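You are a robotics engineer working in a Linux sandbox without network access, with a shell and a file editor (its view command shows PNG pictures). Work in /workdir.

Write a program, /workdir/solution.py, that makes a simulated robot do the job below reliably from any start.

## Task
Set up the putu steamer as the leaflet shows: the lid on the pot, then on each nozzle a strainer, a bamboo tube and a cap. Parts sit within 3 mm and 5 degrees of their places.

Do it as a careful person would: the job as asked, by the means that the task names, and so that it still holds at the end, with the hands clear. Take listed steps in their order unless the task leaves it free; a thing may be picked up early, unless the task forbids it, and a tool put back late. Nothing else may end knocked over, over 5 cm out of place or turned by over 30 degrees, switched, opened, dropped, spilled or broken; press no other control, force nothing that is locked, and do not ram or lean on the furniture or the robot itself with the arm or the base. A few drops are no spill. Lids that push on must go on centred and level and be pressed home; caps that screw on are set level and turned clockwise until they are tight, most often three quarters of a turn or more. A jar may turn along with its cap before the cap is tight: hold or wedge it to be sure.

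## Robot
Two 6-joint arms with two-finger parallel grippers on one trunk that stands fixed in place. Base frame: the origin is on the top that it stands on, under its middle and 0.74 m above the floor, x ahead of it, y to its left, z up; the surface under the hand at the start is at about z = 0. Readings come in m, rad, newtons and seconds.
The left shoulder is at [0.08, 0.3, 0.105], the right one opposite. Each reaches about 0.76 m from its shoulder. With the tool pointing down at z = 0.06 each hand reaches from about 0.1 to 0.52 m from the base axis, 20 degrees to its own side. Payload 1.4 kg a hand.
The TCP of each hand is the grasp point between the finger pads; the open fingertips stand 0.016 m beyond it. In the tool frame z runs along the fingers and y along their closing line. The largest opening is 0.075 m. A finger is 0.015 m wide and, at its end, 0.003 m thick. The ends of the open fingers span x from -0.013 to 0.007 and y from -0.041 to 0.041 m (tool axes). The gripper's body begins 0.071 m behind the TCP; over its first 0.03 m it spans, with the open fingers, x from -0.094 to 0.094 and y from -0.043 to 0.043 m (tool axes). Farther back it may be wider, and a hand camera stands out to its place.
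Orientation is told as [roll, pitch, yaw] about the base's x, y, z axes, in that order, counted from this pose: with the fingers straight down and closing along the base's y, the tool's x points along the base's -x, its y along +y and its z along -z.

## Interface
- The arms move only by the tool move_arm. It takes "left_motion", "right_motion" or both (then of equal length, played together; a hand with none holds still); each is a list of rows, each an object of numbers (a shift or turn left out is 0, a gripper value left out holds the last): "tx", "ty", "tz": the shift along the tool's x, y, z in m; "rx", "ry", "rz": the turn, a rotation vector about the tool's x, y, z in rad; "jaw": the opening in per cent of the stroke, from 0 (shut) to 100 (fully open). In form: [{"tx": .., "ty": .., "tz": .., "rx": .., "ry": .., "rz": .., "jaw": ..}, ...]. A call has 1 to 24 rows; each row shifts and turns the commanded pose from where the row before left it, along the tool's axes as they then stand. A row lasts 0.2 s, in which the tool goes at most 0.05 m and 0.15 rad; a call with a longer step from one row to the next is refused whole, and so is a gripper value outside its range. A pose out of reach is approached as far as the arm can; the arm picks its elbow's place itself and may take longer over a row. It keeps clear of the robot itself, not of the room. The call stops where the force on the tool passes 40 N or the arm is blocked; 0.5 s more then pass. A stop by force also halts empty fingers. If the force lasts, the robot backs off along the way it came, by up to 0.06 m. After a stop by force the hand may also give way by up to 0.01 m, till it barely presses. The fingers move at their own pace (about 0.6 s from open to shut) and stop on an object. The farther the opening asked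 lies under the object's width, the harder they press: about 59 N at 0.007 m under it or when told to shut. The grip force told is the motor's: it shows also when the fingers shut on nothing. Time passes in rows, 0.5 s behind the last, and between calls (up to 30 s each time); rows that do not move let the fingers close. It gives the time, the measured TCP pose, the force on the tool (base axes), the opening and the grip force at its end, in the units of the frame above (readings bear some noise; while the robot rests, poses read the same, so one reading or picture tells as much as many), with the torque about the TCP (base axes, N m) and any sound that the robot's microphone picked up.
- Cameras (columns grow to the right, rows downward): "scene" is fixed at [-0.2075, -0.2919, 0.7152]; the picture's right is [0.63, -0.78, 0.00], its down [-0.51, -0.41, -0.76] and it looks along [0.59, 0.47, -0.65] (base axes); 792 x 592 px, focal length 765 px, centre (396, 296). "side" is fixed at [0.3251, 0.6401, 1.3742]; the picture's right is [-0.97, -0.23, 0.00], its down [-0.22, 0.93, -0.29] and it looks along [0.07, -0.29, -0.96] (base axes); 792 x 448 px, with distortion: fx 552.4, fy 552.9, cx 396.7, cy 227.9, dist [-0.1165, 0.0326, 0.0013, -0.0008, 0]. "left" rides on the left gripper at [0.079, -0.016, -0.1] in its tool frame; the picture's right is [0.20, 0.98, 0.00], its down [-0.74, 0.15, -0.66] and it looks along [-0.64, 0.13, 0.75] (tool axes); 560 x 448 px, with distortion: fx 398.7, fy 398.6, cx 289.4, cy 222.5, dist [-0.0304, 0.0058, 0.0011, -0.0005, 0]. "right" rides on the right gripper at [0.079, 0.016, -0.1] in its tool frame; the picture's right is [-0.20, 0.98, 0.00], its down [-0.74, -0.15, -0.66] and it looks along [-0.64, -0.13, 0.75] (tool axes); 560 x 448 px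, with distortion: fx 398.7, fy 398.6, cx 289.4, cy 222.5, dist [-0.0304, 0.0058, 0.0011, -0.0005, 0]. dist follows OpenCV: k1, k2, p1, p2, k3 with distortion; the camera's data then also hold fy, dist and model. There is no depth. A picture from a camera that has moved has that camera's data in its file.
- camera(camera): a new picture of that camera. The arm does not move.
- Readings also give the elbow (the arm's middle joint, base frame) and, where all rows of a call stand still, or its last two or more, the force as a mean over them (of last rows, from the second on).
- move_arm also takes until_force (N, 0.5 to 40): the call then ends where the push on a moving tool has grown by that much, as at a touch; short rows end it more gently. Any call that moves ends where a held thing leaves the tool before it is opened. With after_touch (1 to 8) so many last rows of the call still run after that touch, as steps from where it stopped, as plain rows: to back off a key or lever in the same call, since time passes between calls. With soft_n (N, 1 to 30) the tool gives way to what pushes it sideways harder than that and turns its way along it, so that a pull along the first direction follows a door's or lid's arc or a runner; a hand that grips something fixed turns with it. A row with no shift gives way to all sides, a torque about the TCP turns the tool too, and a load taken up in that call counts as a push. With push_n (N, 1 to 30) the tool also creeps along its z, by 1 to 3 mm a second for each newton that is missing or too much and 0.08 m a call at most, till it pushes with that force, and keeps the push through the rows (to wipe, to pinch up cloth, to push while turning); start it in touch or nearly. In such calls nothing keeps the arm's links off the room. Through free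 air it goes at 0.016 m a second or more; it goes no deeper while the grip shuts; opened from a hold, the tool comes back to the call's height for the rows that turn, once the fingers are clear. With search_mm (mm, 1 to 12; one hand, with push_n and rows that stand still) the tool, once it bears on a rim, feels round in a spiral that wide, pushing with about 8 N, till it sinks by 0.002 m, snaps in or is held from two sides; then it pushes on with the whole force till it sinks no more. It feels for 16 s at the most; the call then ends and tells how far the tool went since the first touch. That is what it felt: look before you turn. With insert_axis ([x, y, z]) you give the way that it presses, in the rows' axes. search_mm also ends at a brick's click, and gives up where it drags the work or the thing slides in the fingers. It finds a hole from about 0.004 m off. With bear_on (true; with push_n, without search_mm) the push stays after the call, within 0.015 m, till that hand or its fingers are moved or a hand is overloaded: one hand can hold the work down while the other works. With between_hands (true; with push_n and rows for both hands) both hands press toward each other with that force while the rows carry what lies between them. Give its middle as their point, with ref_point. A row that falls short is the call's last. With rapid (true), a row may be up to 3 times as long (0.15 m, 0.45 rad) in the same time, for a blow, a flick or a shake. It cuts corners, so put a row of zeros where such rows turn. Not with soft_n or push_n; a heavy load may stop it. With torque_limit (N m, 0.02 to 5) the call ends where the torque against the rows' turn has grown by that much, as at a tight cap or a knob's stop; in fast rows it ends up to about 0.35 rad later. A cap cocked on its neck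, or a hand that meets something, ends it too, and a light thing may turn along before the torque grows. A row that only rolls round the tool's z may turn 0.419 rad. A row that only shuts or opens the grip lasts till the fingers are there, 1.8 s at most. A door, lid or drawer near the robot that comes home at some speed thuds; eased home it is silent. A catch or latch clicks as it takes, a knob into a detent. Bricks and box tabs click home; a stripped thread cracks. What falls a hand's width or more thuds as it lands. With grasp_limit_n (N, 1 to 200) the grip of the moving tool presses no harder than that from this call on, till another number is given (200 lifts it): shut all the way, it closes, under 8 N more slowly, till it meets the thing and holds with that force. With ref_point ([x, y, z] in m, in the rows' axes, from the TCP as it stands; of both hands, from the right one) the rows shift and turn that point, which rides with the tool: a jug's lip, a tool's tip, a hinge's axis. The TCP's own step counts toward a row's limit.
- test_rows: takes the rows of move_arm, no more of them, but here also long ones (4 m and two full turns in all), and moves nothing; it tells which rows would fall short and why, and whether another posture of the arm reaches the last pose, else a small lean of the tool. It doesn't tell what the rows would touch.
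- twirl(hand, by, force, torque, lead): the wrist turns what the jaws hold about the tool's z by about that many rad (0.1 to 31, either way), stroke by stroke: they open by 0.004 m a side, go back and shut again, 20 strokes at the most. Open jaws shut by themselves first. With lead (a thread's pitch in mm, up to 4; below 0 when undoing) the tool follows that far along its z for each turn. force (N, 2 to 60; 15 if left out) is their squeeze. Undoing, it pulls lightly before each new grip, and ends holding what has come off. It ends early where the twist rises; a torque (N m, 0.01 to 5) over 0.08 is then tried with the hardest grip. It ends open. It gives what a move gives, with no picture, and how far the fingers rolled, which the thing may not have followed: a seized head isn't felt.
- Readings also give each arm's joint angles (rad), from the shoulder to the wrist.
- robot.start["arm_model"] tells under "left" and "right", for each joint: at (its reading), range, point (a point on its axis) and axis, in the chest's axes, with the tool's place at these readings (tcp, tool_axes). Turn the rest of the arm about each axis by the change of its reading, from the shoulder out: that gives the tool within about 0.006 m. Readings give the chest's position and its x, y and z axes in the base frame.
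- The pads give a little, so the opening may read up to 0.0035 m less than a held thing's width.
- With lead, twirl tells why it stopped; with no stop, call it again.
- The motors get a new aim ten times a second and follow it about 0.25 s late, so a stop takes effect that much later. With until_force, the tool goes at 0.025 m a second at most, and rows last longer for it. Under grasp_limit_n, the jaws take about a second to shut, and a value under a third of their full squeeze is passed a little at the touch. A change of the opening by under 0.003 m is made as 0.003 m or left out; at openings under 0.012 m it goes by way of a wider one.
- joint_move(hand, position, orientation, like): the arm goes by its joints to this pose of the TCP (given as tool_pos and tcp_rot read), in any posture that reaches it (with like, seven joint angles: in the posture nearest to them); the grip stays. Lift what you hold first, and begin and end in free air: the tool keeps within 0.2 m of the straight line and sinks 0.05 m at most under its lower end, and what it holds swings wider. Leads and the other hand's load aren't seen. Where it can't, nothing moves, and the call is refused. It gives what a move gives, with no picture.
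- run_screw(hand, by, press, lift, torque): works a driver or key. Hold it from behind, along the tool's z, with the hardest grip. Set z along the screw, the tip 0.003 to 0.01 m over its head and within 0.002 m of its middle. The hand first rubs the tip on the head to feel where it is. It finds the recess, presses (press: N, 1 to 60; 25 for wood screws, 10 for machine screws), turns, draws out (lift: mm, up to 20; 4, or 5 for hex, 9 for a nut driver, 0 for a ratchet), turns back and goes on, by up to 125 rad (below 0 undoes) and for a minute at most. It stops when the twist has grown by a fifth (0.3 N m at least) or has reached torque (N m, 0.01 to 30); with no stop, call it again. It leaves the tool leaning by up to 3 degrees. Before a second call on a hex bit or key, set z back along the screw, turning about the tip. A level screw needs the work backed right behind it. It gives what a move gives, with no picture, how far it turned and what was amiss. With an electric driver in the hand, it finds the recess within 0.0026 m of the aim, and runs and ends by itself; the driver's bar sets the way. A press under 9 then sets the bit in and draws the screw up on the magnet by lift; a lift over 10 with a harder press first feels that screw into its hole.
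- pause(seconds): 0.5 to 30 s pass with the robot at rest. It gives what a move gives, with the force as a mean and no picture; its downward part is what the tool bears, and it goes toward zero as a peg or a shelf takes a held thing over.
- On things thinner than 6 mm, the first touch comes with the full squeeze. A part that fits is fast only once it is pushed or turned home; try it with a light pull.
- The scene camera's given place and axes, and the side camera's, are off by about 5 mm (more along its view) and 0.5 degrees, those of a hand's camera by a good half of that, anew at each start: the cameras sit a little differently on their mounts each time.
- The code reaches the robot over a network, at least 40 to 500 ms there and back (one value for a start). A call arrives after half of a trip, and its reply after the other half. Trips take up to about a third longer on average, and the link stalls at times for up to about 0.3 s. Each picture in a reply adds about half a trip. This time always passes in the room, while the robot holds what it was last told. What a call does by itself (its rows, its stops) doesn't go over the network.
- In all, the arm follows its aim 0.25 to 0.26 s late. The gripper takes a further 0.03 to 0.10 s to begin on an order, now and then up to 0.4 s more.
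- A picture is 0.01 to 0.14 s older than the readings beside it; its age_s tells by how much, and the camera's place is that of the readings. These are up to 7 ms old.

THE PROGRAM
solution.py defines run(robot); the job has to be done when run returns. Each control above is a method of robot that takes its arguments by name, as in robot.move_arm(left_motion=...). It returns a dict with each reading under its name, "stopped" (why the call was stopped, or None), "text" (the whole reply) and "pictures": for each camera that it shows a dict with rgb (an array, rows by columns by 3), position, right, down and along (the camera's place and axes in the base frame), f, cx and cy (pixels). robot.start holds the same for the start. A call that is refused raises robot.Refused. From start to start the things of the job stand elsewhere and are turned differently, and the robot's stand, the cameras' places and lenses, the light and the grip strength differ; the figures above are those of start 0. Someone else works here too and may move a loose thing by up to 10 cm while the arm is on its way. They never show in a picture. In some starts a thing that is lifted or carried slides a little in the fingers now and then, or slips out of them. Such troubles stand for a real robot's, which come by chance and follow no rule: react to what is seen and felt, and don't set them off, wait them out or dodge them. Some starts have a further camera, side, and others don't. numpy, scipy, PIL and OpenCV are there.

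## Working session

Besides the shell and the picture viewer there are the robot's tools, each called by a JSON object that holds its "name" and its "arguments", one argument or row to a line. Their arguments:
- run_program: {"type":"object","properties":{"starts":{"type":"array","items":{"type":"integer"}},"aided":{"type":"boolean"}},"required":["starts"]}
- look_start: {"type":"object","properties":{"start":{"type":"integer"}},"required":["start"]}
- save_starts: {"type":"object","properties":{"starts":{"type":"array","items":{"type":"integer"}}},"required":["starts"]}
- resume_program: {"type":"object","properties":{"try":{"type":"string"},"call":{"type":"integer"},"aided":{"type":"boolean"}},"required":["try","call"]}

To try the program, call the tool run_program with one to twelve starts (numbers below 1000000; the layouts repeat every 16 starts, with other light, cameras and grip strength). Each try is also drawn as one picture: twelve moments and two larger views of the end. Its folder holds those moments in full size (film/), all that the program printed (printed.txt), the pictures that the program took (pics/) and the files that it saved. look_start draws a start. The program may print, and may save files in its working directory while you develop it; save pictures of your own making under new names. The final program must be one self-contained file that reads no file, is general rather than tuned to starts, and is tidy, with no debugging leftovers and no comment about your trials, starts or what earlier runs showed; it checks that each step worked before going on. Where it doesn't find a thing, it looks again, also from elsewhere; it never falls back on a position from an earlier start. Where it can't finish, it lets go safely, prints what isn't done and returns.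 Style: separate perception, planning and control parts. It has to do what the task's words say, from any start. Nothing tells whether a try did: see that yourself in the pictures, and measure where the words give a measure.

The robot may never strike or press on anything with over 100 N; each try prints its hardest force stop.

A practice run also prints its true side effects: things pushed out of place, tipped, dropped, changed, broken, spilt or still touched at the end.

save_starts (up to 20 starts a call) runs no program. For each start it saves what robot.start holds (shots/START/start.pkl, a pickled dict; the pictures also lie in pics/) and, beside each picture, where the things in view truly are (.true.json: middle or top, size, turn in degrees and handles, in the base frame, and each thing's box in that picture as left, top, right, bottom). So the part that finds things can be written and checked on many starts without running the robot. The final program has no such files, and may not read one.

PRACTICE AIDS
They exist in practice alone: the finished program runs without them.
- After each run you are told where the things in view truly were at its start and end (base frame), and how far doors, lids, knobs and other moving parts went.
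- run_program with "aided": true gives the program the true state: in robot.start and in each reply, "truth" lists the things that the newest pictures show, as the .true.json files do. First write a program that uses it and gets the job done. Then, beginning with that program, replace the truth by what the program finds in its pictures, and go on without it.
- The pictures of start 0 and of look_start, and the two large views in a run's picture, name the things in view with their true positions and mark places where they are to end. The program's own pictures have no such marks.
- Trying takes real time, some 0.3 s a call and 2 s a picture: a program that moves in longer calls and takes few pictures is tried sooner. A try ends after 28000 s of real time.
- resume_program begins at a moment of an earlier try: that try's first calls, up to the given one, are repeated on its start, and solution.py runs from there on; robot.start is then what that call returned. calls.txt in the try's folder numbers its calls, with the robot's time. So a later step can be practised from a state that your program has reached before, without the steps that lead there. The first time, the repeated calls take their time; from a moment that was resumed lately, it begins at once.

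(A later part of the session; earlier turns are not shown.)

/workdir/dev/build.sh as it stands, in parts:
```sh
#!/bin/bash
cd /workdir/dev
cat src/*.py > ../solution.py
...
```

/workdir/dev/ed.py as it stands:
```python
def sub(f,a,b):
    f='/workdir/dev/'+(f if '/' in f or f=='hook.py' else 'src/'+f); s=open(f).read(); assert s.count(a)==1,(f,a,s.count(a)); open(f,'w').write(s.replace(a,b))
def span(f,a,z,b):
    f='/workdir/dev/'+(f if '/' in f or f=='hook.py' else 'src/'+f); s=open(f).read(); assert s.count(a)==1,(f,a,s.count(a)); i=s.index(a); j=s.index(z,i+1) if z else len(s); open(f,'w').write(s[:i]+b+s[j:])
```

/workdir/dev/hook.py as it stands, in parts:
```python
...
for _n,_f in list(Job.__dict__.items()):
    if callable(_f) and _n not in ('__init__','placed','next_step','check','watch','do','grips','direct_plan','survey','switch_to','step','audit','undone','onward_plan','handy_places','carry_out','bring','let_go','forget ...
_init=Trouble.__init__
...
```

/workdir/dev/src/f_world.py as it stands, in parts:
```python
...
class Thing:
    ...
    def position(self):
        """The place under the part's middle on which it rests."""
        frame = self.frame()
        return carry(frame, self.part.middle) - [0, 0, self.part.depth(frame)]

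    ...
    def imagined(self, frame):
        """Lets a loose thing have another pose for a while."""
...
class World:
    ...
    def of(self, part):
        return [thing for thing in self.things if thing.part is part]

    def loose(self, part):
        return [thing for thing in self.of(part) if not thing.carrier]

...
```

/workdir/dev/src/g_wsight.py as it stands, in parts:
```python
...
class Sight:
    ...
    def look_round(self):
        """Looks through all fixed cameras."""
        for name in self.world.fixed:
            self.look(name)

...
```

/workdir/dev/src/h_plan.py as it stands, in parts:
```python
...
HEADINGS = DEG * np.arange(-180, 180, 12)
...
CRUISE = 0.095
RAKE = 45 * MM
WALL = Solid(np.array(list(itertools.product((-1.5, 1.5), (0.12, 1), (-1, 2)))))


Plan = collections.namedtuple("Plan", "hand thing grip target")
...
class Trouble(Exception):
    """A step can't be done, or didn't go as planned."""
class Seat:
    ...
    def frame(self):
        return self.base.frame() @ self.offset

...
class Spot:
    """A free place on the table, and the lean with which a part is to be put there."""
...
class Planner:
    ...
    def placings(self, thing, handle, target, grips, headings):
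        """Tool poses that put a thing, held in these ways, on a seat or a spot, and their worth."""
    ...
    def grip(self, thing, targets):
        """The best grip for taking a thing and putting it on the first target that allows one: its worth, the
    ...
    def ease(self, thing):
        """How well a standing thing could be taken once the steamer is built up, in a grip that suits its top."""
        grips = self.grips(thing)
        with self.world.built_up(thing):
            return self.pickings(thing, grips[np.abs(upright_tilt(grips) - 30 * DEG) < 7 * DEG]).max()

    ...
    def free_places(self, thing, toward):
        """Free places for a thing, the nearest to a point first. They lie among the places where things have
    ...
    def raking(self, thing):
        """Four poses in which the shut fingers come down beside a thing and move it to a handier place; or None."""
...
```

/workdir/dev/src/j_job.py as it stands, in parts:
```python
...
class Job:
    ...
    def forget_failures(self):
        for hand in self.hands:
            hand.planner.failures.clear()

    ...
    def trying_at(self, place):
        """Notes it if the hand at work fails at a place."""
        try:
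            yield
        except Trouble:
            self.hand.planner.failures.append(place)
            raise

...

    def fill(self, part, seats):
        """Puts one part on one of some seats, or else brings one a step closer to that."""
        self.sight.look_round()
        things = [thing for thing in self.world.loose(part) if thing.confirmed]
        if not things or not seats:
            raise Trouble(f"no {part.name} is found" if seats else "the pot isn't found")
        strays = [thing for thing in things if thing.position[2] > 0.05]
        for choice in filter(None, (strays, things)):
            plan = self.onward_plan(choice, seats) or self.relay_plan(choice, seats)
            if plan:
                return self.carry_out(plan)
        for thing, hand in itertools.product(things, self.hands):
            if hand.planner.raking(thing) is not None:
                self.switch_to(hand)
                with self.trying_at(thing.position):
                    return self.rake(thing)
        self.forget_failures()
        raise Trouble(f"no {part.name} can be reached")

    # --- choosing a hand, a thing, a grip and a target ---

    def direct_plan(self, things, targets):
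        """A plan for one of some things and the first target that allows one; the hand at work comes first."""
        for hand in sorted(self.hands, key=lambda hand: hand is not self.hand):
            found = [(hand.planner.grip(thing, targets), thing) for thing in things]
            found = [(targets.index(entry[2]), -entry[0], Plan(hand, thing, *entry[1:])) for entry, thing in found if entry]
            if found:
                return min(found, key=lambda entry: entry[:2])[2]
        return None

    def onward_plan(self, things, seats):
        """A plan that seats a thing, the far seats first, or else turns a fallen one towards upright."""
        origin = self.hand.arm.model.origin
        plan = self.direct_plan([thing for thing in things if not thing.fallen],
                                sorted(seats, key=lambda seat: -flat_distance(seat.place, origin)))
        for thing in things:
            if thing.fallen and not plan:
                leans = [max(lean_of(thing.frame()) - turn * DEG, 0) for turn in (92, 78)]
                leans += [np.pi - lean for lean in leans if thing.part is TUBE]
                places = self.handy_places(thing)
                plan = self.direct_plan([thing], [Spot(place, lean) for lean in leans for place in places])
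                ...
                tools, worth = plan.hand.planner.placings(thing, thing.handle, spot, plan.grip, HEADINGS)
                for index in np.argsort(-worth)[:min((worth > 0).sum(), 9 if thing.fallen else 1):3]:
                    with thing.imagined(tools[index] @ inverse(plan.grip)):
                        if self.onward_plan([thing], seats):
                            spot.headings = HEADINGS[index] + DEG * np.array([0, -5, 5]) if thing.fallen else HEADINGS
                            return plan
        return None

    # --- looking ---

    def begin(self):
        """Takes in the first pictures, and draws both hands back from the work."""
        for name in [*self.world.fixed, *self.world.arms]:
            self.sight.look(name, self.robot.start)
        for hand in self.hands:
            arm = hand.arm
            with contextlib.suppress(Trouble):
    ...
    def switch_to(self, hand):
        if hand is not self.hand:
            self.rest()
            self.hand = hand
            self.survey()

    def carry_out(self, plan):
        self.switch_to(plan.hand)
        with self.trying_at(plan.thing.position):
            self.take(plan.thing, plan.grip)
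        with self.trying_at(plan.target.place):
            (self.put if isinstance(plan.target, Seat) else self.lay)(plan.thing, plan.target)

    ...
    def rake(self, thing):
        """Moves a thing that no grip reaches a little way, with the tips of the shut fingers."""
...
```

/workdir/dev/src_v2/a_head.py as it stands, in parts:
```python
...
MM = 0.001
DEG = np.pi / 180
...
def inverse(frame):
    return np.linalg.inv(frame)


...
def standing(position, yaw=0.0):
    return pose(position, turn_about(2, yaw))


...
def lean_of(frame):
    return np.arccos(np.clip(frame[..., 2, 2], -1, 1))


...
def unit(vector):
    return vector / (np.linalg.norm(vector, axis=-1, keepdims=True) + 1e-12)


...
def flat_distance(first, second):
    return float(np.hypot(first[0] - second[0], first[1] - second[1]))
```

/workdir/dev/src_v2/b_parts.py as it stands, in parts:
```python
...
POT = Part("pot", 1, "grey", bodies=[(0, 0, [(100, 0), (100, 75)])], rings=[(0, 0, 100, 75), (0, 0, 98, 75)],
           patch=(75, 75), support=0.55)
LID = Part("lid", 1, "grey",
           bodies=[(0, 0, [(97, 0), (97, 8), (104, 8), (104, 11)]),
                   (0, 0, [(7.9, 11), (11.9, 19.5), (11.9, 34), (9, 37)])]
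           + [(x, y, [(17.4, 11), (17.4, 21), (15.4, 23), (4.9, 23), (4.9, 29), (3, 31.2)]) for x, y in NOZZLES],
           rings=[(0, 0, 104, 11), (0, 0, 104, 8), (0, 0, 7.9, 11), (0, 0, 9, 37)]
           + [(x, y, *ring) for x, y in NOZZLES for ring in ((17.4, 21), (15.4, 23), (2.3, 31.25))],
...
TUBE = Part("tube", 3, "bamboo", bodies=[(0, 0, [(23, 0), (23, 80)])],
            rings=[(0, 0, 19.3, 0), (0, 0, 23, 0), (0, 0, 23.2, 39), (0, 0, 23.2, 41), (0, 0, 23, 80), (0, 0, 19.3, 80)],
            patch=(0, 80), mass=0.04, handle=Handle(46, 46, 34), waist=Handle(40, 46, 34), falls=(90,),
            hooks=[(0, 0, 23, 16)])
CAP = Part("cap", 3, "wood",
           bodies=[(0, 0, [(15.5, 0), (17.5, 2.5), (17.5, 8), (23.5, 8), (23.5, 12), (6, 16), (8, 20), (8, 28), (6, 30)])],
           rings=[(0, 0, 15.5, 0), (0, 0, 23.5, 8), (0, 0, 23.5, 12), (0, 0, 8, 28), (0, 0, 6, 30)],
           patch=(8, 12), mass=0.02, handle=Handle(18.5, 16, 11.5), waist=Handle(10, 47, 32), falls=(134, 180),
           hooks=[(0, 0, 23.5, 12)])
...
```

```bash
cd /workdir/dev; cat > /tmp/e3.py <<'E'
import sys; sys.path.insert(0,'/workdir/dev')
from ed import *
span('j_job.py','    def fill(self, part, seats):','    # --- looking ---','''    def fill(self, part, seats):
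        """Puts one part on one of some seats, or else brings one a step closer to that."""
        self.sight.look_round()
        things = [thing for thing in self.world.loose(part) if thing.confirmed]
        if not things or not seats:
            raise Trouble(f"no {part.name} is found" if seats else "the pot isn't found")
        strays = [thing for thing in things if thing.position[2] > 0.05]
        awkward = self.awkward_things() if part in (TUBE, CAP) else []
        for choice in (strays, [thing for thing in awkward if thing.part is part], awkward, things):
            plan = self.onward_plan([thing for thing in choice if thing.part is part], seats) or self.relay_plan(choice, seats)
            if plan:
                return self.carry_out(plan)
        for thing, hand in itertools.product(things, self.hands):
            if hand.planner.raking(thing) is not None:
                self.switch_to(hand)
                with self.trying_at(thing.position):
                    return self.rake(thing)
        self.forget_failures()
        raise Trouble(f"no {part.name} can be reached")

    # --- choosing a hand, a thing, a grip and a target ---

    @property
    def main_hand(self):
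        """The left hand, unless the right one is a good deal nearer to the pot."""
        return self.hands[any(pot.position[1] < -0.12 for pot in self.world.of(POT))]

    def awkward_things(self):
        """The tubes and caps that the growing steamer would make hard to get at."""
        return [thing for thing in self.world.loose(TUBE) + self.world.loose(CAP)
                if thing.confirmed and not thing.fallen and self.main_hand.planner.ease(thing) < AWKWARD]

    def direct_plan(self, things, targets):
        """A plan for one of some things and the first target that allows one; the main hand comes first."""
        for hand in sorted(self.hands, key=lambda hand: hand is not self.main_hand):
            found = [(hand.planner.grip(thing, targets), thing) for thing in things]
            found = [(targets.index(entry[2]), -entry[0], Plan(hand, thing, *entry[1:])) for entry, thing in found if entry]
            if found:
                return min(found, key=lambda entry: entry[:2])[2]
        return None

    def onward_plan(self, things, seats):
        """A plan that seats a thing, the far seats first, or else turns a fallen one towards upright."""
        origin = self.main_hand.arm.model.origin
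        plan = self.direct_plan([thing for thing in things if not thing.fallen],
                                sorted(seats, key=lambda seat: -flat_distance(seat.place, origin)))
        for thing in things:
            if thing.fallen and not plan:
                leans = [max(lean_of(thing.frame()) - turn * DEG, 0) for turn in (92, 78)]
                leans += [np.pi - lean for lean in leans if thing.part is TUBE]
                places = self.handy_places(thing)
                plan = self.direct_plan([thing], [Spot(place, lean) for lean in leans for place in places])
        return plan

    def handy_places(self, thing):
        """Free places on the table at a good distance from the nearer arm, on the side of a thing."""
        origin = min((hand.arm.model.origin for hand in self.hands), key=lambda at: flat_distance(at, thing.position))
        toward = (origin + 0.3 * unit((thing.position - origin) * [1, 1, 0])) * [1, 1, 0]
        return self.hand.planner.free_places(thing, toward)[:60:6]

    def relay_plan(self, things, seats):
        """A plan that moves a thing to a place on the table from which it is easier to go on with it."""
        for thing in things:
            plan = self.turning_plan(thing, seats) if thing.fallen else self.shifting_plan(thing, seats)
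            if plan:
                return plan
        return None

    def shifting_plan(self, thing, seats):
        """A plan that moves a standing thing to where the main hand gets at it well."""
        planner, spots = self.main_hand.planner, []
        for place in planner.free_places(thing, (thing.position + seats[0].place) / 2)[:180:3]:
            with thing.imagined(standing(place)):
                if len(spots) < 8 and (planner.grip(thing, seats) if thing.part is LID else planner.ease(thing) > HANDY):
                    spots.append(Spot(place, 0.0))
        return self.direct_plan([thing], spots)

    def turning_plan(self, thing, seats):
        """A plan that lays a fallen thing down again in such a way that it can then be turned upright."""
        for place in self.handy_places(thing):
            spot = Spot(place, lean_of(thing.frame()))
            plan = self.direct_plan([thing], [spot])
            if not plan:
                continue
            tools, worth = plan.hand.planner.placings(thing, thing.handle, spot, plan.grip, HEADINGS)
            for index in np.argsort(-worth)[:min((worth > 0).sum(), 9):3]:
                with thing.imagined(tools[index] @ inverse(plan.grip)):
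                    if self.onward_plan([thing], seats):
                        spot.headings = HEADINGS[index] + DEG * np.array([0, -5, 5])
                        return plan
        return None

''')
sub('h_plan.py','''RAKE = 45 * MM
''','''RAKE = 45 * MM
AWKWARD, HANDY = 2.3, 2.9  # in terms of the worth of a grip, which is 3.4 at best
''')
sub('hook.py',"'forget_failures',","'forget_failures','awkward_things','relay_plan',")
E
python /tmp/e3.py; ./build.sh; (python t9.py 1 5 6 > /tmp/a.txt 2>&1 &  python t9.py 10 12 0 > /tmp/b.txt 2>&1; wait); cat /tmp/a.txt /tmp/b.txt | cut -c1-420; sed -n 322,405p ../runs/016_start65/log.txt | grep -v -E '#[0-9]+ (scene|side)' | cut -c1-150
```

```text
1 RAKEllid[ 0.729 -0.06 ] tilt54 lee0.50 rlidt55 lstrt35 lstrt35 RAKElstr[0.758 0.181] tilt54 lee0.32 lstrt50 ltubt25 ltubt25 ltubt25 lcapt30 lcapt30 lcapt25 18.9s
5 llidt30 lstrt15 lstrt15 lstrt5 lcapt-0>[0.19 0.16] ltubt25 ltubt25 ltubt25 lcapt30 lcapt30 lcapt30 21.2s
6 llidt45 lstrt15 lstrt10 lstrt25 lcapt-0>[0.19 0.22] ltubt25 ltubt25 ltubt25 lcapt25 lcapt25 lcapt30 17.9s
10 llidt55 lstrt25 lstrt35 lstrt15 lcapt40>[ 0.29 -0.16] ltubt30 ltubt35 ltubt25 lcapt35 lcapt35 lcapt30 15.5s
12 llidt30 lstrt15 lstrt20 lstrt25 ltubt15 ltubt25 ltubt25 lcapt30 lcapt25 lcapt25 13.7s
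0 llidt25 lstrt15 lstrt15 lstrt10 ltubt25 ltubt25 ltubt25 lcapt30 lcapt30 lcapt25 14.5s
    c263 467s l m6 at[337.0 196.2 123.0] t52 err[0.5 -0.4 3.6] F[-0 -1 1] gap31.1 
    c264 468s l m4 at[337.2 196.0 120.9] t52 err[0.7 -0.6 1.5] F[1 -1 0] gap31.1 
    c265 470s l m4 at[336.9 197.0 120.3] t52 err[0.4 0.3 0.9] F[0 -1 0] gap31.1 
    c266 471s l m4 at[336.7 197.0 119.3] t51 err[0.2 0.3 -0.2] F[0 -1 0] gap31.1 
  #107 left c267 0.2s lid:0.86[4 1 -0] tub:0.84[7 1 -0] str:0.74[3 2 0] str*:0.70[1 1 1]t1
      miss [-0.8 -1.0 12.2] lean 1.4
    c268 473s l m5 at[335.8 197.0 118.5] t50 err[-1.1 0.0 -0.9] F[-0 1 -1] gap31.1 
    c269 475s l m4 at[336.6 196.6 118.0] t50 err[-0.3 -0.4 -1.4] F[-1 0 -0] gap31.1 
  #108 left c270 0.3s lid:0.84[4 1 -0] tub:0.86[7 1 -0] str:0.76[3 2 0] str*:0.66[2 1 1]
      miss [1.3 0.1 10.6] lean 0.3
    c271 477s l m4 at[335.4 196.9 117.7] t50 err[-0.1 0.0 -1.7] F[0 1 -1] gap31.1 
    c272 478s l m4 at[335.7 196.9 119.0] t50 err[0.2 0.0 -0.5] F[-1 1 -1] gap31.1 
  #109 left c273 0.3s lid:0.86[4 1 -0] tub:0.82[7 1 -0] str:0.75[3 2 0] str*:0.66[2 0 1]t1
      miss [0.4 -0.3 11.4] lean 0.2
    c274 481s l m8 at[337.3 196.1 114.6] t51 err[2.2 -0.8 9.9] F[-2 2 4] gap31.1 
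  #110 left c275 0.3s lid:0.87[3 1 -0] tub:0.83[7 1 -0] str:0.72[2 2 0] str*:MISSED0.71x44[-10 2 2]t4 str*:0.71[-10 2 2]t4
      miss [-11.7 1.1 8.0] lean 8.7
    c276 485s l m16 at[351.1 193.4 110.9] t58 err[4.0 -1.6 7.3] F[-0 -1 2] gap31.1 
    c277 489s l m16 at[353.3 193.5 110.7] t61 err[3.7 -1.1 6.8] F[-1 0 2] gap31.1 
  #111 left c278 0.4s lid:0.81[3 1 -0] str:HIDDEN0.64 str:0.52[2 2 0] str*:0.52x28[-8 1 3]t9
      miss [7.7 -4.3 7.6] lean 2.5
    c279 492s l m7 at[353.0 193.9 119.2] t60 err[0.2 0.5 -1.7] F[0 -1 -1] gap31.1 
    c280 493s l m5 at[347.7 196.6 114.1] t58 err[0.4 -0.1 -1.2] F[0 0 -1] gap31.1 
    c281 495s l m4 at[347.4 196.7 114.3] t58 err[0.1 -0.0 -1.0] F[0 0 -1] gap31.1 
  #112 left c282 0.6s lid:0.76[3 1 -0] tub:HIDDEN0.84 str:HIDDEN0.69 str:0.68x23[2 2 0] str*:MISSED0.45[-5 -7 -8]t12 str*:0.64[-5 -7 -8]t12
      miss [4.9 -7.6 -0.1] lean 0.5
    c283 497s l m5 at[345.1 202.8 124.7] t58 err[0.5 -0.8 -1.5] F[0 -1 -1] gap31.1 
    c284 498s l m4 at[345.1 204.2 125.5] t58 err[0.5 0.6 -0.8] F[0 -1 -0] gap31.1 
  #113 left c285 0.7s lid:0.81[3 1 -0] tub:HIDDEN0.80 str:0.69[2 2 0] str*:MISSED0.47[13 -1 -3]t13 str*:0.52x17[13 -1 -3]t13
      miss [20.3 4.0 16.0] lean 3.3
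    c286 501s l m6 at[326.9 199.2 123.1] t60 err[1.3 0.7 2.3] F[0 0 0] gap31.1 
    c287 503s l m4 at[326.3 199.4 122.4] t60 err[0.7 1.0 1.6] F[-0 1 -1] gap31.1 
    c288 504s l m4 at[325.6 197.8 120.6] t60 err[-0.1 -0.6 -0.1] F[1 0 0] gap31.1 
  #114 left c289 0.4s lid:0.80[3 1 -0] tub:0.83[7 1 -0] str:0.64x22[4 2 -0] str:0.55[2 2 0] str*:0.72[15 -4 -2]t10
      miss [3.7 -3.1 12.8] lean 1.9
    c290 506s l m5 at[324.2 200.7 120.1] t60 err[-0.2 -0.2 0.1] F[-0 -1 -0] gap31.1 
  #115 left c291 0.4s lid:0.78[3 1 -0] tub:0.77[7 1 -0] str:0.65[4 2 -0] str:0.51x21[2 2 0] str*:0.57[17 -6 -2]t10
      miss [4.0 -3.7 11.8] lean 2.5
    c292 509s l m8 at[326.3 200.1 114.5] t61 err[4.3 -2.6 9.0] F[0 -0 2] gap31.1 
  #116 left c293 0.3s lid:0.78[3 1 -0] tub:HIDDEN0.71 str:0.62[4 2 -0] str:0.54[2 2 0] str*:0.53x16[19 -4 -1]t9
      miss [9.3 -0.4 8.5] lean 2.7
    c294 514s l m20 at[319.1 198.6 114.5] t63 err[5.4 -3.3 10.6] F[-0 -0 1] gap31.1 
  #117 left c295 0.2s lid:0.79[3 1 -0] tub:0.78[7 1 -0] str:0.66[4 2 -0] str:0.57[2 2 0] str*:0.59[18 -4 -1]t7
      miss [0.6 -3.9 8.3] lean 2.6
    c296 517s l m8 at[318.3 197.0 123.5] t63 err[-0.4 -0.8 -1.1] F[0 0 -0] gap31.1 
    c297 519s l m5 at[316.6 201.0 119.0] t60 err[-0.5 -0.8 -0.6] F[-1 -0 -1] gap31.1 
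  #118 left c298 0.4s lid:0.76[3 1 -0] tub:0.74x28[7 1 -0] str:0.65[4 2 -0] str:0.68[1 2 0] str*:0.72[17 -6 -2]t9
      miss [-3.2 -3.5 11.2] lean 1.5
    c299 521s l m5 at[316.7 202.6 118.2] t60 err[-0.8 -0.5 -1.7] F[1 0 0] gap31.1 
    c300 522s l m4 at[317.5 202.9 119.7] t60 err[-0.1 -0.2 -0.3] F[-1 -0 -1] gap31.1 
  #119 left c301 0.4s lid:0.77[3 1 -0] tub:0.78[7 1 -0] str:0.66[4 2 -0] str:0.51[1 2 0] str*:0.68[17 -6 -2]t10
      miss [-2.6 -0.6 11.7] lean 2.3
    c302 525s l m5 at[317.4 202.6 119.3] t60 err[-0.4 0.1 -1.0] F[-0 0 -0] gap31.1 
  #120 left c303 0.3s lid:0.77[3 1 -0] tub:0.79[7 1 -0] str:0.64[4 2 -0] str:0.67x31[1 2 0] str*:0.68[19 -3 -3]t10
      miss [-0.4 1.6 11.4] lean 1.6
    c304 527s l m5 at[315.6 199.8 119.3] t60 err[-0.0 -0.7 -1.1] F[0 -0 -0] gap31.1 
    c305 528s l m4 at[315.7 200.6 119.7] t60 err[0.1 0.1 -0.7] F[1 -1 -2] gap31.1 
  #121 left c306 0.3s lid:0.76[3 1 -0] tub:0.77[7 1 -0] str:0.65[4 2 -0] str:0.58[1 2 0] str*:0.58x17[18 -3 -2]t11
      miss [-3.7 -0.3 12.2] lean 3.6
    c307 531s l m10 at[320.8 200.5 114.6] t62 err[3.4 -0.8 9.9] F[0 -2 3] gap31.1 
  #122 left c308 0.2s lid:0.78[3 1 -0] tub:0.81[7 1 -0] str:0.73[4 2 -0] str:0.54[1 2 0] str*:0.55[16 -3 -2]t8
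      miss [0.1 -0.3 8.2] lean 2.9
    c309 537s l m21 at[325.8 199.7 114.3] t62 err[4.9 -1.8 9.8] F[0 0 0] gap31.1 
  #123 left c310 0.2s lid:0.79[3 1 -0] tub:0.77[7 1 -0] str:0.71x17[4 2 -0] str:0.57[1 2 0] str*:0.53x39[12 -4 2]t8
      miss [1.0 -2.9 11.5] lean 3.4
    c311 539s l m7 at[326.1 199.5 124.8] t62 err[0.4 0.2 0.4] F[-0 -0 0] gap31.1 
TROUBLE the strainer doesn't go into its seat
recover (cpu 81)
    c312 541s l m6 at[325.4 199.8 139.2] t62 err[-0.7 0.2 -0.6] F[-0 -1 -1] gap31.1 
set_down strainer[0.344 0.192 0.125] (cpu 81)
TROUBLE there is no place to set the strainer down
    c313 545s l m6 at[324.7 199.9 155.1] t62 err[-0.7 0.1 0.9] F[-1 0 -2] gap31.1 
set_down strainer[0.343 0.192 0.141] (cpu 83)
TROUBLE there is no place to set the strainer down
    c314 548s l m6 at[324.3 199.9 171.6] t62 err[-0.4 0.0 1.5] F[-1 0 -2] gap31.1 
set_down strainer[0.343 0.192 0.158] (cpu 84)
TROUBLE there is no place to set the strainer down
TROUBLE a pose is out of the left arm's reach
    c315 552s l m1 at[324.8 199.7 172.4] t62 err[-1.7 0.4 -1.8] F[0 0 0] gap44.0 
suspect_seats strainer[0.343 0.192 0.159] (cpu 87)
    c316 555s l m11 at[294.7 213.4 223.8] t62 err[-0.5 0.1 -2.6] F[0 0 -1] gap44.0 
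  #124 left c317 0.3s
```

```bash
cd /workdir/dev; cp -r src src_v3; wc -l src/*; cat src/j_job.py
```

```text
   127 src/a_head.py
   194 src/b_parts.py
   135 src/c_arm.py
   244 src/d_track.py
   254 src/f_world.py
   322 src/g_view.py
    99 src/g_wsight.py
   378 src/h_plan.py
   134 src/i_hand.py
   487 src/j_job.py
  2374 total


# ======================================================================================================
# The job
# ======================================================================================================

REST = np.array([0, -0.55, 1.8, 1.4, np.pi / 2, 0])
STEP_LIMIT = 45
SETBACK_LIMIT = 10


class Job:
    """Works through the leaflet's steps, going by what is seen to be in place."""

    def __init__(self, robot):
        self.robot = robot
        self.world = World(robot.start)
        self.sight = Sight(robot, self.world)
        self.hands = [Hand(robot, self.world, arm) for arm in self.world.arms.values()]
        self.hand = self.hands[0]
        self.views = {hand: 0 for hand in self.hands}

    # --- the order of work ---

    def do(self):
        """Does the job as far as it can be done, and leaves the hands empty and clear."""
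        self.begin()
        setbacks, most = 0, 0
        for _ in range(STEP_LIMIT):
            try:
                if self.step():
                    return
            except Trouble as trouble:
                print("Setback:", trouble)
                setbacks += 1
                self.recover()
            placed = sum(bool(thing.seat) for thing in self.world.things)
            if placed > most:
                setbacks, most = 0, placed
                self.forget_failures()
            if setbacks >= SETBACK_LIMIT:
                break
            for hand in self.hands:
                hand.planner.whim = 0.3 * max(setbacks - 1, 0)
        with contextlib.suppress(Trouble):
            self.rest()

    def step(self):
        """Does the next thing that is needed. Tells whether the job is done."""
        self.survey()
        self.audit()
        part, seats = self.next_step()
        if part:
            self.fill(part, seats)
            return False
        self.inspect()
        self.rest()
        self.sight.look_round()
        return not self.next_step()[0]

    def forget_failures(self):
        for hand in self.hands:
            hand.planner.failures.clear()

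    @contextlib.contextmanager
    def trying_at(self, place):
        """Notes it if the hand at work fails at a place."""
        try:
            yield
        except Trouble:
            self.hand.planner.failures.append(place)
            raise

    def undone(self):
        """The parts that aren't in their places."""
        lacking = {part: part.count - sum(bool(thing.seat) for thing in self.world.of(part))
                   for part in (LID, STRAINER, TUBE, CAP)}
        return [f"{count} of {part.count} {part.name}s" if part.count > 1 else f"the {part.name}"
                for part, count in lacking.items() if count]

    def placed(self, part, nozzle=None):
        return next((thing for thing in self.world.of(part) if thing.seat and thing.seat.nozzle == nozzle), None)

    def next_step(self):
        """The kind of part that comes next, and the seats that still lack one."""
        pots, lid = self.world.of(POT), self.placed(LID)
        if not lid:
            return LID, [Seat(pot, [0, 0, 67 * MM], 8 * MM) for pot in pots[:1]]
        for part in (STRAINER, TUBE, CAP):
            seats = []
            for nozzle, (x, y) in enumerate(MM * NOZZLES):
                if self.placed(part, nozzle):
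                    continue
                if part is STRAINER:
                    seats.append(Seat(lid, [x, y, 23 * MM], 8 * MM, [lid.carrier], nozzle))
                elif part is TUBE:
                    seats.append(Seat(lid, [x, y, 11 * MM], 25 * MM, [lid.carrier, self.placed(STRAINER, nozzle)], nozzle))
                else:
                    seats.append(Seat(self.placed(TUBE, nozzle), [0, 0, 72 * MM], 8 * MM, [], nozzle))
            if seats:
                return part, seats
        return None, []

    def fill(self, part, seats):
        """Puts one part on one of some seats, or else brings one a step closer to that."""
        self.sight.look_round()
        things = [thing for thing in self.world.loose(part) if thing.confirmed]
        if not things or not seats:
            raise Trouble(f"no {part.name} is found" if seats else "the pot isn't found")
        strays = [thing for thing in things if thing.position[2] > 0.05]
        awkward = self.awkward_things() if part in (TUBE, CAP) else []
        for choice in (strays, [thing for thing in awkward if thing.part is part], awkward, things):
            plan = self.onward_plan([thing for thing in choice if thing.part is part], seats) or self.relay_plan(choice, seats)
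            if plan:
                return self.carry_out(plan)
        for thing, hand in itertools.product(things, self.hands):
            if hand.planner.raking(thing) is not None:
                self.switch_to(hand)
                with self.trying_at(thing.position):
                    return self.rake(thing)
        self.forget_failures()
        raise Trouble(f"no {part.name} can be reached")

    # --- choosing a hand, a thing, a grip and a target ---

    @property
    def main_hand(self):
        """The left hand, unless the right one is a good deal nearer to the pot."""
        return self.hands[any(pot.position[1] < -0.12 for pot in self.world.of(POT))]

    def awkward_things(self):
        """The tubes and caps that the growing steamer would make hard to get at."""
        return [thing for thing in self.world.loose(TUBE) + self.world.loose(CAP)
                if thing.confirmed and not thing.fallen and self.main_hand.planner.ease(thing) < AWKWARD]

    def direct_plan(self, things, targets):
        """A plan for one of some things and the first target that allows one; the main hand comes first."""
        for hand in sorted(self.hands, key=lambda hand: hand is not self.main_hand):
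            found = [(hand.planner.grip(thing, targets), thing) for thing in things]
            found = [(targets.index(entry[2]), -entry[0], Plan(hand, thing, *entry[1:])) for entry, thing in found if entry]
            if found:
                return min(found, key=lambda entry: entry[:2])[2]
        return None

    def onward_plan(self, things, seats):
        """A plan that seats a thing, the far seats first, or else turns a fallen one towards upright."""
        origin = self.main_hand.arm.model.origin
        plan = self.direct_plan([thing for thing in things if not thing.fallen],
                                sorted(seats, key=lambda seat: -flat_distance(seat.place, origin)))
        for thing in things:
            if thing.fallen and not plan:
                leans = [max(lean_of(thing.frame()) - turn * DEG, 0) for turn in (92, 78)]
                leans += [np.pi - lean for lean in leans if thing.part is TUBE]
                places = self.handy_places(thing)
                plan = self.direct_plan([thing], [Spot(place, lean) for lean in leans for place in places])
        return plan

    def handy_places(self, thing):
        """Free places on the table at a good distance from the nearer arm, on the side of a thing."""
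        origin = min((hand.arm.model.origin for hand in self.hands), key=lambda at: flat_distance(at, thing.position))
        toward = (origin + 0.3 * unit((thing.position - origin) * [1, 1, 0])) * [1, 1, 0]
        return self.hand.planner.free_places(thing, toward)[:60:6]

    def relay_plan(self, things, seats):
        """A plan that moves a thing to a place on the table from which it is easier to go on with it."""
        for thing in things:
            plan = self.turning_plan(thing, seats) if thing.fallen else self.shifting_plan(thing, seats)
            if plan:
                return plan
        return None

    def shifting_plan(self, thing, seats):
        """A plan that moves a standing thing to where the main hand gets at it well."""
        planner, spots = self.main_hand.planner, []
        for place in planner.free_places(thing, (thing.position + seats[0].place) / 2)[:180:3]:
            with thing.imagined(standing(place)):
                if len(spots) < 8 and (planner.grip(thing, seats) if thing.part is LID else planner.ease(thing) > HANDY):
                    spots.append(Spot(place, 0.0))
        return self.direct_plan([thing], spots)

    def turning_plan(self, thing, seats):
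        """A plan that lays a fallen thing down again in such a way that it can then be turned upright."""
        for place in self.handy_places(thing):
            spot = Spot(place, lean_of(thing.frame()))
            plan = self.direct_plan([thing], [spot])
            if not plan:
                continue
            tools, worth = plan.hand.planner.placings(thing, thing.handle, spot, plan.grip, HEADINGS)
            for index in np.argsort(-worth)[:min((worth > 0).sum(), 9):3]:
                with thing.imagined(tools[index] @ inverse(plan.grip)):
                    if self.onward_plan([thing], seats):
                        spot.headings = HEADINGS[index] + DEG * np.array([0, -5, 5])
                        return plan
        return None

    # --- looking ---

    def begin(self):
        """Takes in the first pictures, and draws both hands back from the work."""
        for name in [*self.world.fixed, *self.world.arms]:
            self.sight.look(name, self.robot.start)
        for hand in self.hands:
            arm = hand.arm
            with contextlib.suppress(Trouble):
                inwards = unit((arm.model.origin - arm.tool()[:3, 3]) * [1, 1, 0])
                hand.move(hand.straight(shifted(arm.tool(), 0.07 * inwards + [0, 0, 0.04])), 0.6)
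                self.sight.look(arm.side)
                hand.travel(REST)
                self.sight.look(arm.side)
            arm.parked = arm.joints
        self.sight.look_round()

    def survey(self):
        """Looks from place to place until all parts are found and the arm's errors are known."""
        world, sight, hand = self.world, self.sight, self.hand
        interest = {}
        for _ in range(8):
            things = [thing for thing in world.things if not thing.carrier or thing.part is LID]
            unsure = [not thing.carrier and (not thing.confirmed or thing.misses > 0) for thing in things]
            missing = any(len(world.of(part)) < part.count for part in PARTS)
            if not any(unsure) and not missing and self.views[hand] >= 3:
                return
            targets = np.vstack([SEARCH_GRID] + [carry(thing.frame(), [0, 0, thing.part.patch[1]]) for thing in things])
            weights = [(1.0 if doubt else 0.15) * interest.get(thing, 1) for thing, doubt in zip(things, unsure)]
            posture, quality = hand.planner.viewpoint(
                targets, np.r_[5 * missing * sight.promise / sight.promise.sum(), weights])
            sight.promise *= 1 - 0.7 * quality[:len(SEARCH_GRID)]
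            for thing, share in zip(things, quality[len(SEARCH_GRID):]):
                interest[thing] = interest.get(thing, 1) * (1 - 0.7 * share)
            hand.travel(posture, FULL_OPENING)
            sight.look(hand.arm.side)
            self.views[hand] += 1
            if self.views[hand] == 3:
                sight.leaflet_merit = 0.0
            if missing:
                sight.look_round()

    def inspect(self):
        """Looks at the finished steamer from close by."""
        hand = self.hand
        with contextlib.suppress(Trouble):
            tops = np.array([carry(thing.frame(), thing.part.middle) for thing in self.world.of(CAP) + self.world.of(TUBE)])
            hand.travel(hand.planner.viewpoint(tops, np.ones(len(tops)))[0], FULL_OPENING)
            self.sight.look(hand.arm.side)
        self.audit()

    def audit(self):
        """Counts as placed what is seen to sit in its seat, and no longer what is seen to have left it."""
        for thing in list(self.world.things):
            if thing.seat and not self.world.bears(thing):
                if thing.misses > 5 and thing.part is not LID:
                    self.sight.lose_fallen(thing)
                elif not thing.seat.bears(thing):
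                    thing.seat = None
                    thing.put(thing.frame(), spreads(2, 2, 2, 2))
        part, seats = self.next_step()
        for seat in seats:
            for thing in [thing for thing in self.world.loose(part) if thing.confirmed and seat.bears(thing)][:1]:
                self.assign(thing, seat)
                self.fix(thing, seat)

    def check(self, thing):
        """Looks with the hand's camera; a thing has to be where it was, unless it is hidden. Tells which it is."""
        verdict = self.sight.look(self.hand.arm.side).get(thing)
        if verdict not in ("seen", "hidden") or thing not in self.world.things:
            raise Trouble(f"the {thing.part.name} isn't where it was")
        return verdict == "seen"

    def watch(self, thing):
        """Looks how a thing lies in the fingers, where it may have slid."""
        thing.loosen(1, 0.5, 1, 1)
        seen = self.check(thing)
        if thing.part is LID or not seen:
            self.sight.look_round()

    @staticmethod
    def assign(thing, seat):
        """Expects a thing at a seat."""
        frame = seat.frame() @ standing([0, 0, 0], yaw_of(inverse(seat.frame()) @ thing.frame()))
        thing.put(frame, spreads(3, 0.01 if thing.part.round else 5, 2.5, 3), seat.base)

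    @staticmethod
    def fix(thing, seat):
        """Counts a thing as placed."""
        thing.level(seat.offset[2, 3])
        thing.seat, thing.misses = seat, 0

    # --- handling ---

    def rest(self):
        self.hand.travel(REST)
        self.hand.arm.parked = self.hand.arm.joints

    def switch_to(self, hand):
        if hand is not self.hand:
            self.rest()
            self.hand = hand
            self.survey()

    def carry_out(self, plan):
        self.switch_to(plan.hand)
        with self.trying_at(plan.thing.position):
            self.take(plan.thing, plan.grip)
        with self.trying_at(plan.target.place):
            (self.put if isinstance(plan.target, Seat) else self.lay)(plan.thing, plan.target)

    def take(self, thing, grip):
        """Takes a thing and lifts it clear."""
        hand, arm, part, handle = self.hand, self.hand.arm, thing.part, thing.handle
        hand.travel(arm.solve(backed_off(thing.frame() @ grip, handle)), wide_opening(handle))
        if not self.check(thing):
            self.sight.look_round()
        if thing not in self.world.things or hand.planner.pickings(thing, grip[None])[0] < 0:
            raise Trouble(f"the planned grip on the {part.name} doesn't fit any more")
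        hand.settle(backed_off(thing.frame() @ grip, handle), 3 * MM)
        hand.move(hand.straight(raised(thing.frame() @ grip, 3 * MM)), 0.3, until_force=12)
        self.check(thing)
        if hand.settle(thing.frame() @ grip, 1.2 * MM) > 6 * MM:
            raise Trouble(f"the fingers don't get round the {part.name}")
        hand.handle, hand.taken_from = handle, thing.position * [1, 1, 0]
        hand.set_opening(0, grasp_limit_n=200 if part is LID else 30)
        if not hand.grips():
            thing.misses += 1
            raise Trouble(f"the fingers haven't closed on the {part.name}")
        lifted = hand.straight(raised(arm.tool(), (45 if thing.position[2] > 0.05 else 25) * MM))
        thing.put(thing.frame(), spreads(1, 1, 1.5, 0.7), arm)
        arm.load = part.mass
        hand.move([arm.joints, *lifted], 0.25)
        self.watch(thing)

    def bring(self, thing, target, headroom=15 * MM):
        """Carries the thing in the hand over a target. Returns how the tool's pose there follows from a height."""
        hand = self.hand
        worth = hand.planner.placings(thing, hand.handle, target, inverse(thing.local()), target.headings)[1]
        if worth.max() < 0:
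            raise Trouble(f"the {thing.part.name} can't be put down there as it lies in the fingers")

        def above(height):
            return raised(target.tools(thing.part, inverse(thing.local()), target.headings[worth.argmax()]), height)

        hand.travel(hand.arm.solve(above(target.depth + headroom)))
        return above

    def put(self, thing, seat):
        """Seats the thing in the hand, lets go and checks the result."""
        hand, arm, part = self.hand, self.hand.arm, thing.part

        def check_seat():
            if seat.base not in self.world.things or seat.base.misses > 2:
                raise Trouble(f"the {seat.base.part.name} isn't where it was")

        def miss():
            self.watch(thing)
            check_seat()
            return seat.miss(thing)

        check_seat()
        above = self.bring(thing, seat, (20 if part is LID else 15) * MM)
        miss()
        # A heavy part drifts outwards as its weight comes off the soft arm.
        aim = 2.7 * MM * part.mass * unit((arm.model.origin - thing.position) * [1, 1, 0])
        for reach in MM * np.array([4, 6, 8, 10] if part is LID else [3, 4, 5]):
            for _ in range(4):
                hand.settle(shifted(above(seat.depth + 4 * MM), aim))
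                aside, _, lean = miss()
                if np.linalg.norm(aside - aim) < 1.2 * MM and lean < 1.2 * DEG:
                    break
            hand.move(hand.straight(shifted(above(-3 * MM), aim)), 0.12)
            aside, height, _ = miss()
            if height > 2.3 * MM:
                hand.wiggle(shifted(above(-3 * MM), -np.clip(1.5 * aside, -reach, reach)), reach)
                height = miss()[1]
            if height <= 2.3 * MM:
                return self.release(thing, seat)
            aim = np.clip(aim - 0.5 * aside, -2 * MM, 2 * MM)
            hand.move(hand.straight(raised(arm.tool(), 10 * MM)), 0.2)
        raise Trouble(f"the {part.name} doesn't go into its seat")

    def let_go(self):
        """Opens the fingers, after the arm has stopped bearing what they hold."""
        hand, arm = self.hand, self.hand.arm
        heavy, arm.load = arm.load > 0.2, 0.0
        if heavy:
            hand.play([arm.joints], 0.2)
        hand.set_opening(narrow_opening(hand.handle))

    def release(self, thing, seat):
        """Lets go of a thing on its seat, backs off and checks how it sits."""
        hand = self.hand
        self.let_go()
        self.assign(thing, seat)
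        hand.move(hand.straight(backed_off(hand.arm.tool(), hand.handle)), 0.3)
        self.check(thing)
        if not seat.bears(thing):
            raise Trouble(f"the {thing.part.name} doesn't sit right")
        self.fix(thing, seat)

    def lay(self, thing, spot):
        """Puts the thing in the hand on the table, and looks how it has come to rest."""
        hand = self.hand
        above = self.bring(thing, spot)
        thing.loosen(1, 0.5, 1, 1)
        self.sight.look(hand.arm.side)
        hand.settle(above(5 * MM), 2 * MM)
        hand.move(hand.straight(above(-2 * MM)), 0.12)
        self.let_go()
        self.sight.lose(thing)
        hand.move(hand.straight(backed_off(hand.arm.tool(), hand.handle)), 0.3)
        self.sight.look(hand.arm.side)
        self.sight.look_round()

    def rake(self, thing):
        """Moves a thing that no grip reaches a little way, with the tips of the shut fingers."""
        hand = self.hand
        for _ in range(2):
            way = hand.planner.raking(thing)
            if way is None:
                raise Trouble(f"the {thing.part.name} can't be reached")
            hand.travel(hand.arm.solve(way[0]), 0.0)
            self.check(thing)
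        press = (8 + 20 * thing.part.mass) * MM
        hand.settle(way[0], 1.5 * MM)
        hand.move(hand.straight(raised(way[1], -press)), 0.15)
        hand.move(hand.straight(raised(way[2], -press)), 0.12)
        self.sight.lose(thing)
        hand.move(hand.straight(way[3]), 0.3)
        self.sight.look_round()

    def set_down(self, thing):
        """Puts the thing in the hand back on the table, as near as can be to where it was, and upright if it can be."""
        hand, planner = self.hand, self.hand.planner
        if not self.world.of(POT):
            # The pot may now stand anywhere, so it is looked for before the hand comes down.
            with contextlib.suppress(Trouble):
                self.bring(thing, Spot(hand.taken_from, 0.0), CRUISE)
            self.sight.look_round()
        places = [hand.taken_from, *planner.free_places(thing, hand.taken_from)[:90:2]]
        for lean, place in itertools.product((0.0, lean_of(thing.frame())), places):
            spot = Spot(place, lean)
            if planner.placings(thing, hand.handle, spot, inverse(thing.local()), HEADINGS)[1].max() > 1.2:
                return self.lay(thing, spot)
        raise Trouble(f"there is no place to set the {thing.part.name} down")

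    def recover(self):
        """Brings the hand back to free air, empty."""
        hand, arm = self.hand, self.hand.arm
        thing = self.world.held(arm)

        def holding():
            return thing and thing is self.world.held(arm) and hand.grips()

        for _ in range(3):
            if holding():
                with contextlib.suppress(Trouble):
                    hand.move(hand.straight(raised(arm.tool(), 15 * MM)), 0.2)
                with contextlib.suppress(Trouble):
                    return self.set_down(thing)
        if holding():
            with contextlib.suppress(Trouble):
                hand.play(hand.straight(raised(arm.tool(), -thing.position[2])), 0.2, until_force=5)
        with contextlib.suppress(Trouble):
            if thing and thing is self.world.held(arm):
                self.sight.lose_fallen(thing)
                self.let_go()
                self.suspect_seats(thing)
            for other in self.world.things:
                if other.carrier and not other.seat:
                    other.put(other.frame(), spreads(3, 3, 3, 3))
            if arm.tool()[2, 3] < 0.21:
                hand.play(hand.straight(backed_off(arm.tool(), TUBE.handle)), 0.3)
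        self.sight.look(arm.side)
        self.sight.look_round()

    def suspect_seats(self, fallen):
        """A thing that fell close to a free seat may have landed there."""
        part, seats = self.next_step()
        for seat in seats:
            if part is fallen.part and flat_distance(seat.place, fallen.position) < part.radius + 20 * MM:
                frame = standing(seat.place + [0, 0, 3 * MM], yaw_of(fallen.frame()))
                self.world.things.append(Thing(part, self.world.belief, frame, spreads(6, 0.01 if part.round else 10, 5, 5)))


def run(robot):
    job = Job(robot)
    job.do()
    undone = job.undone()
    print("Not in place: " + ", ".join(undone) + "." if undone else "The steamer is set up.")
```

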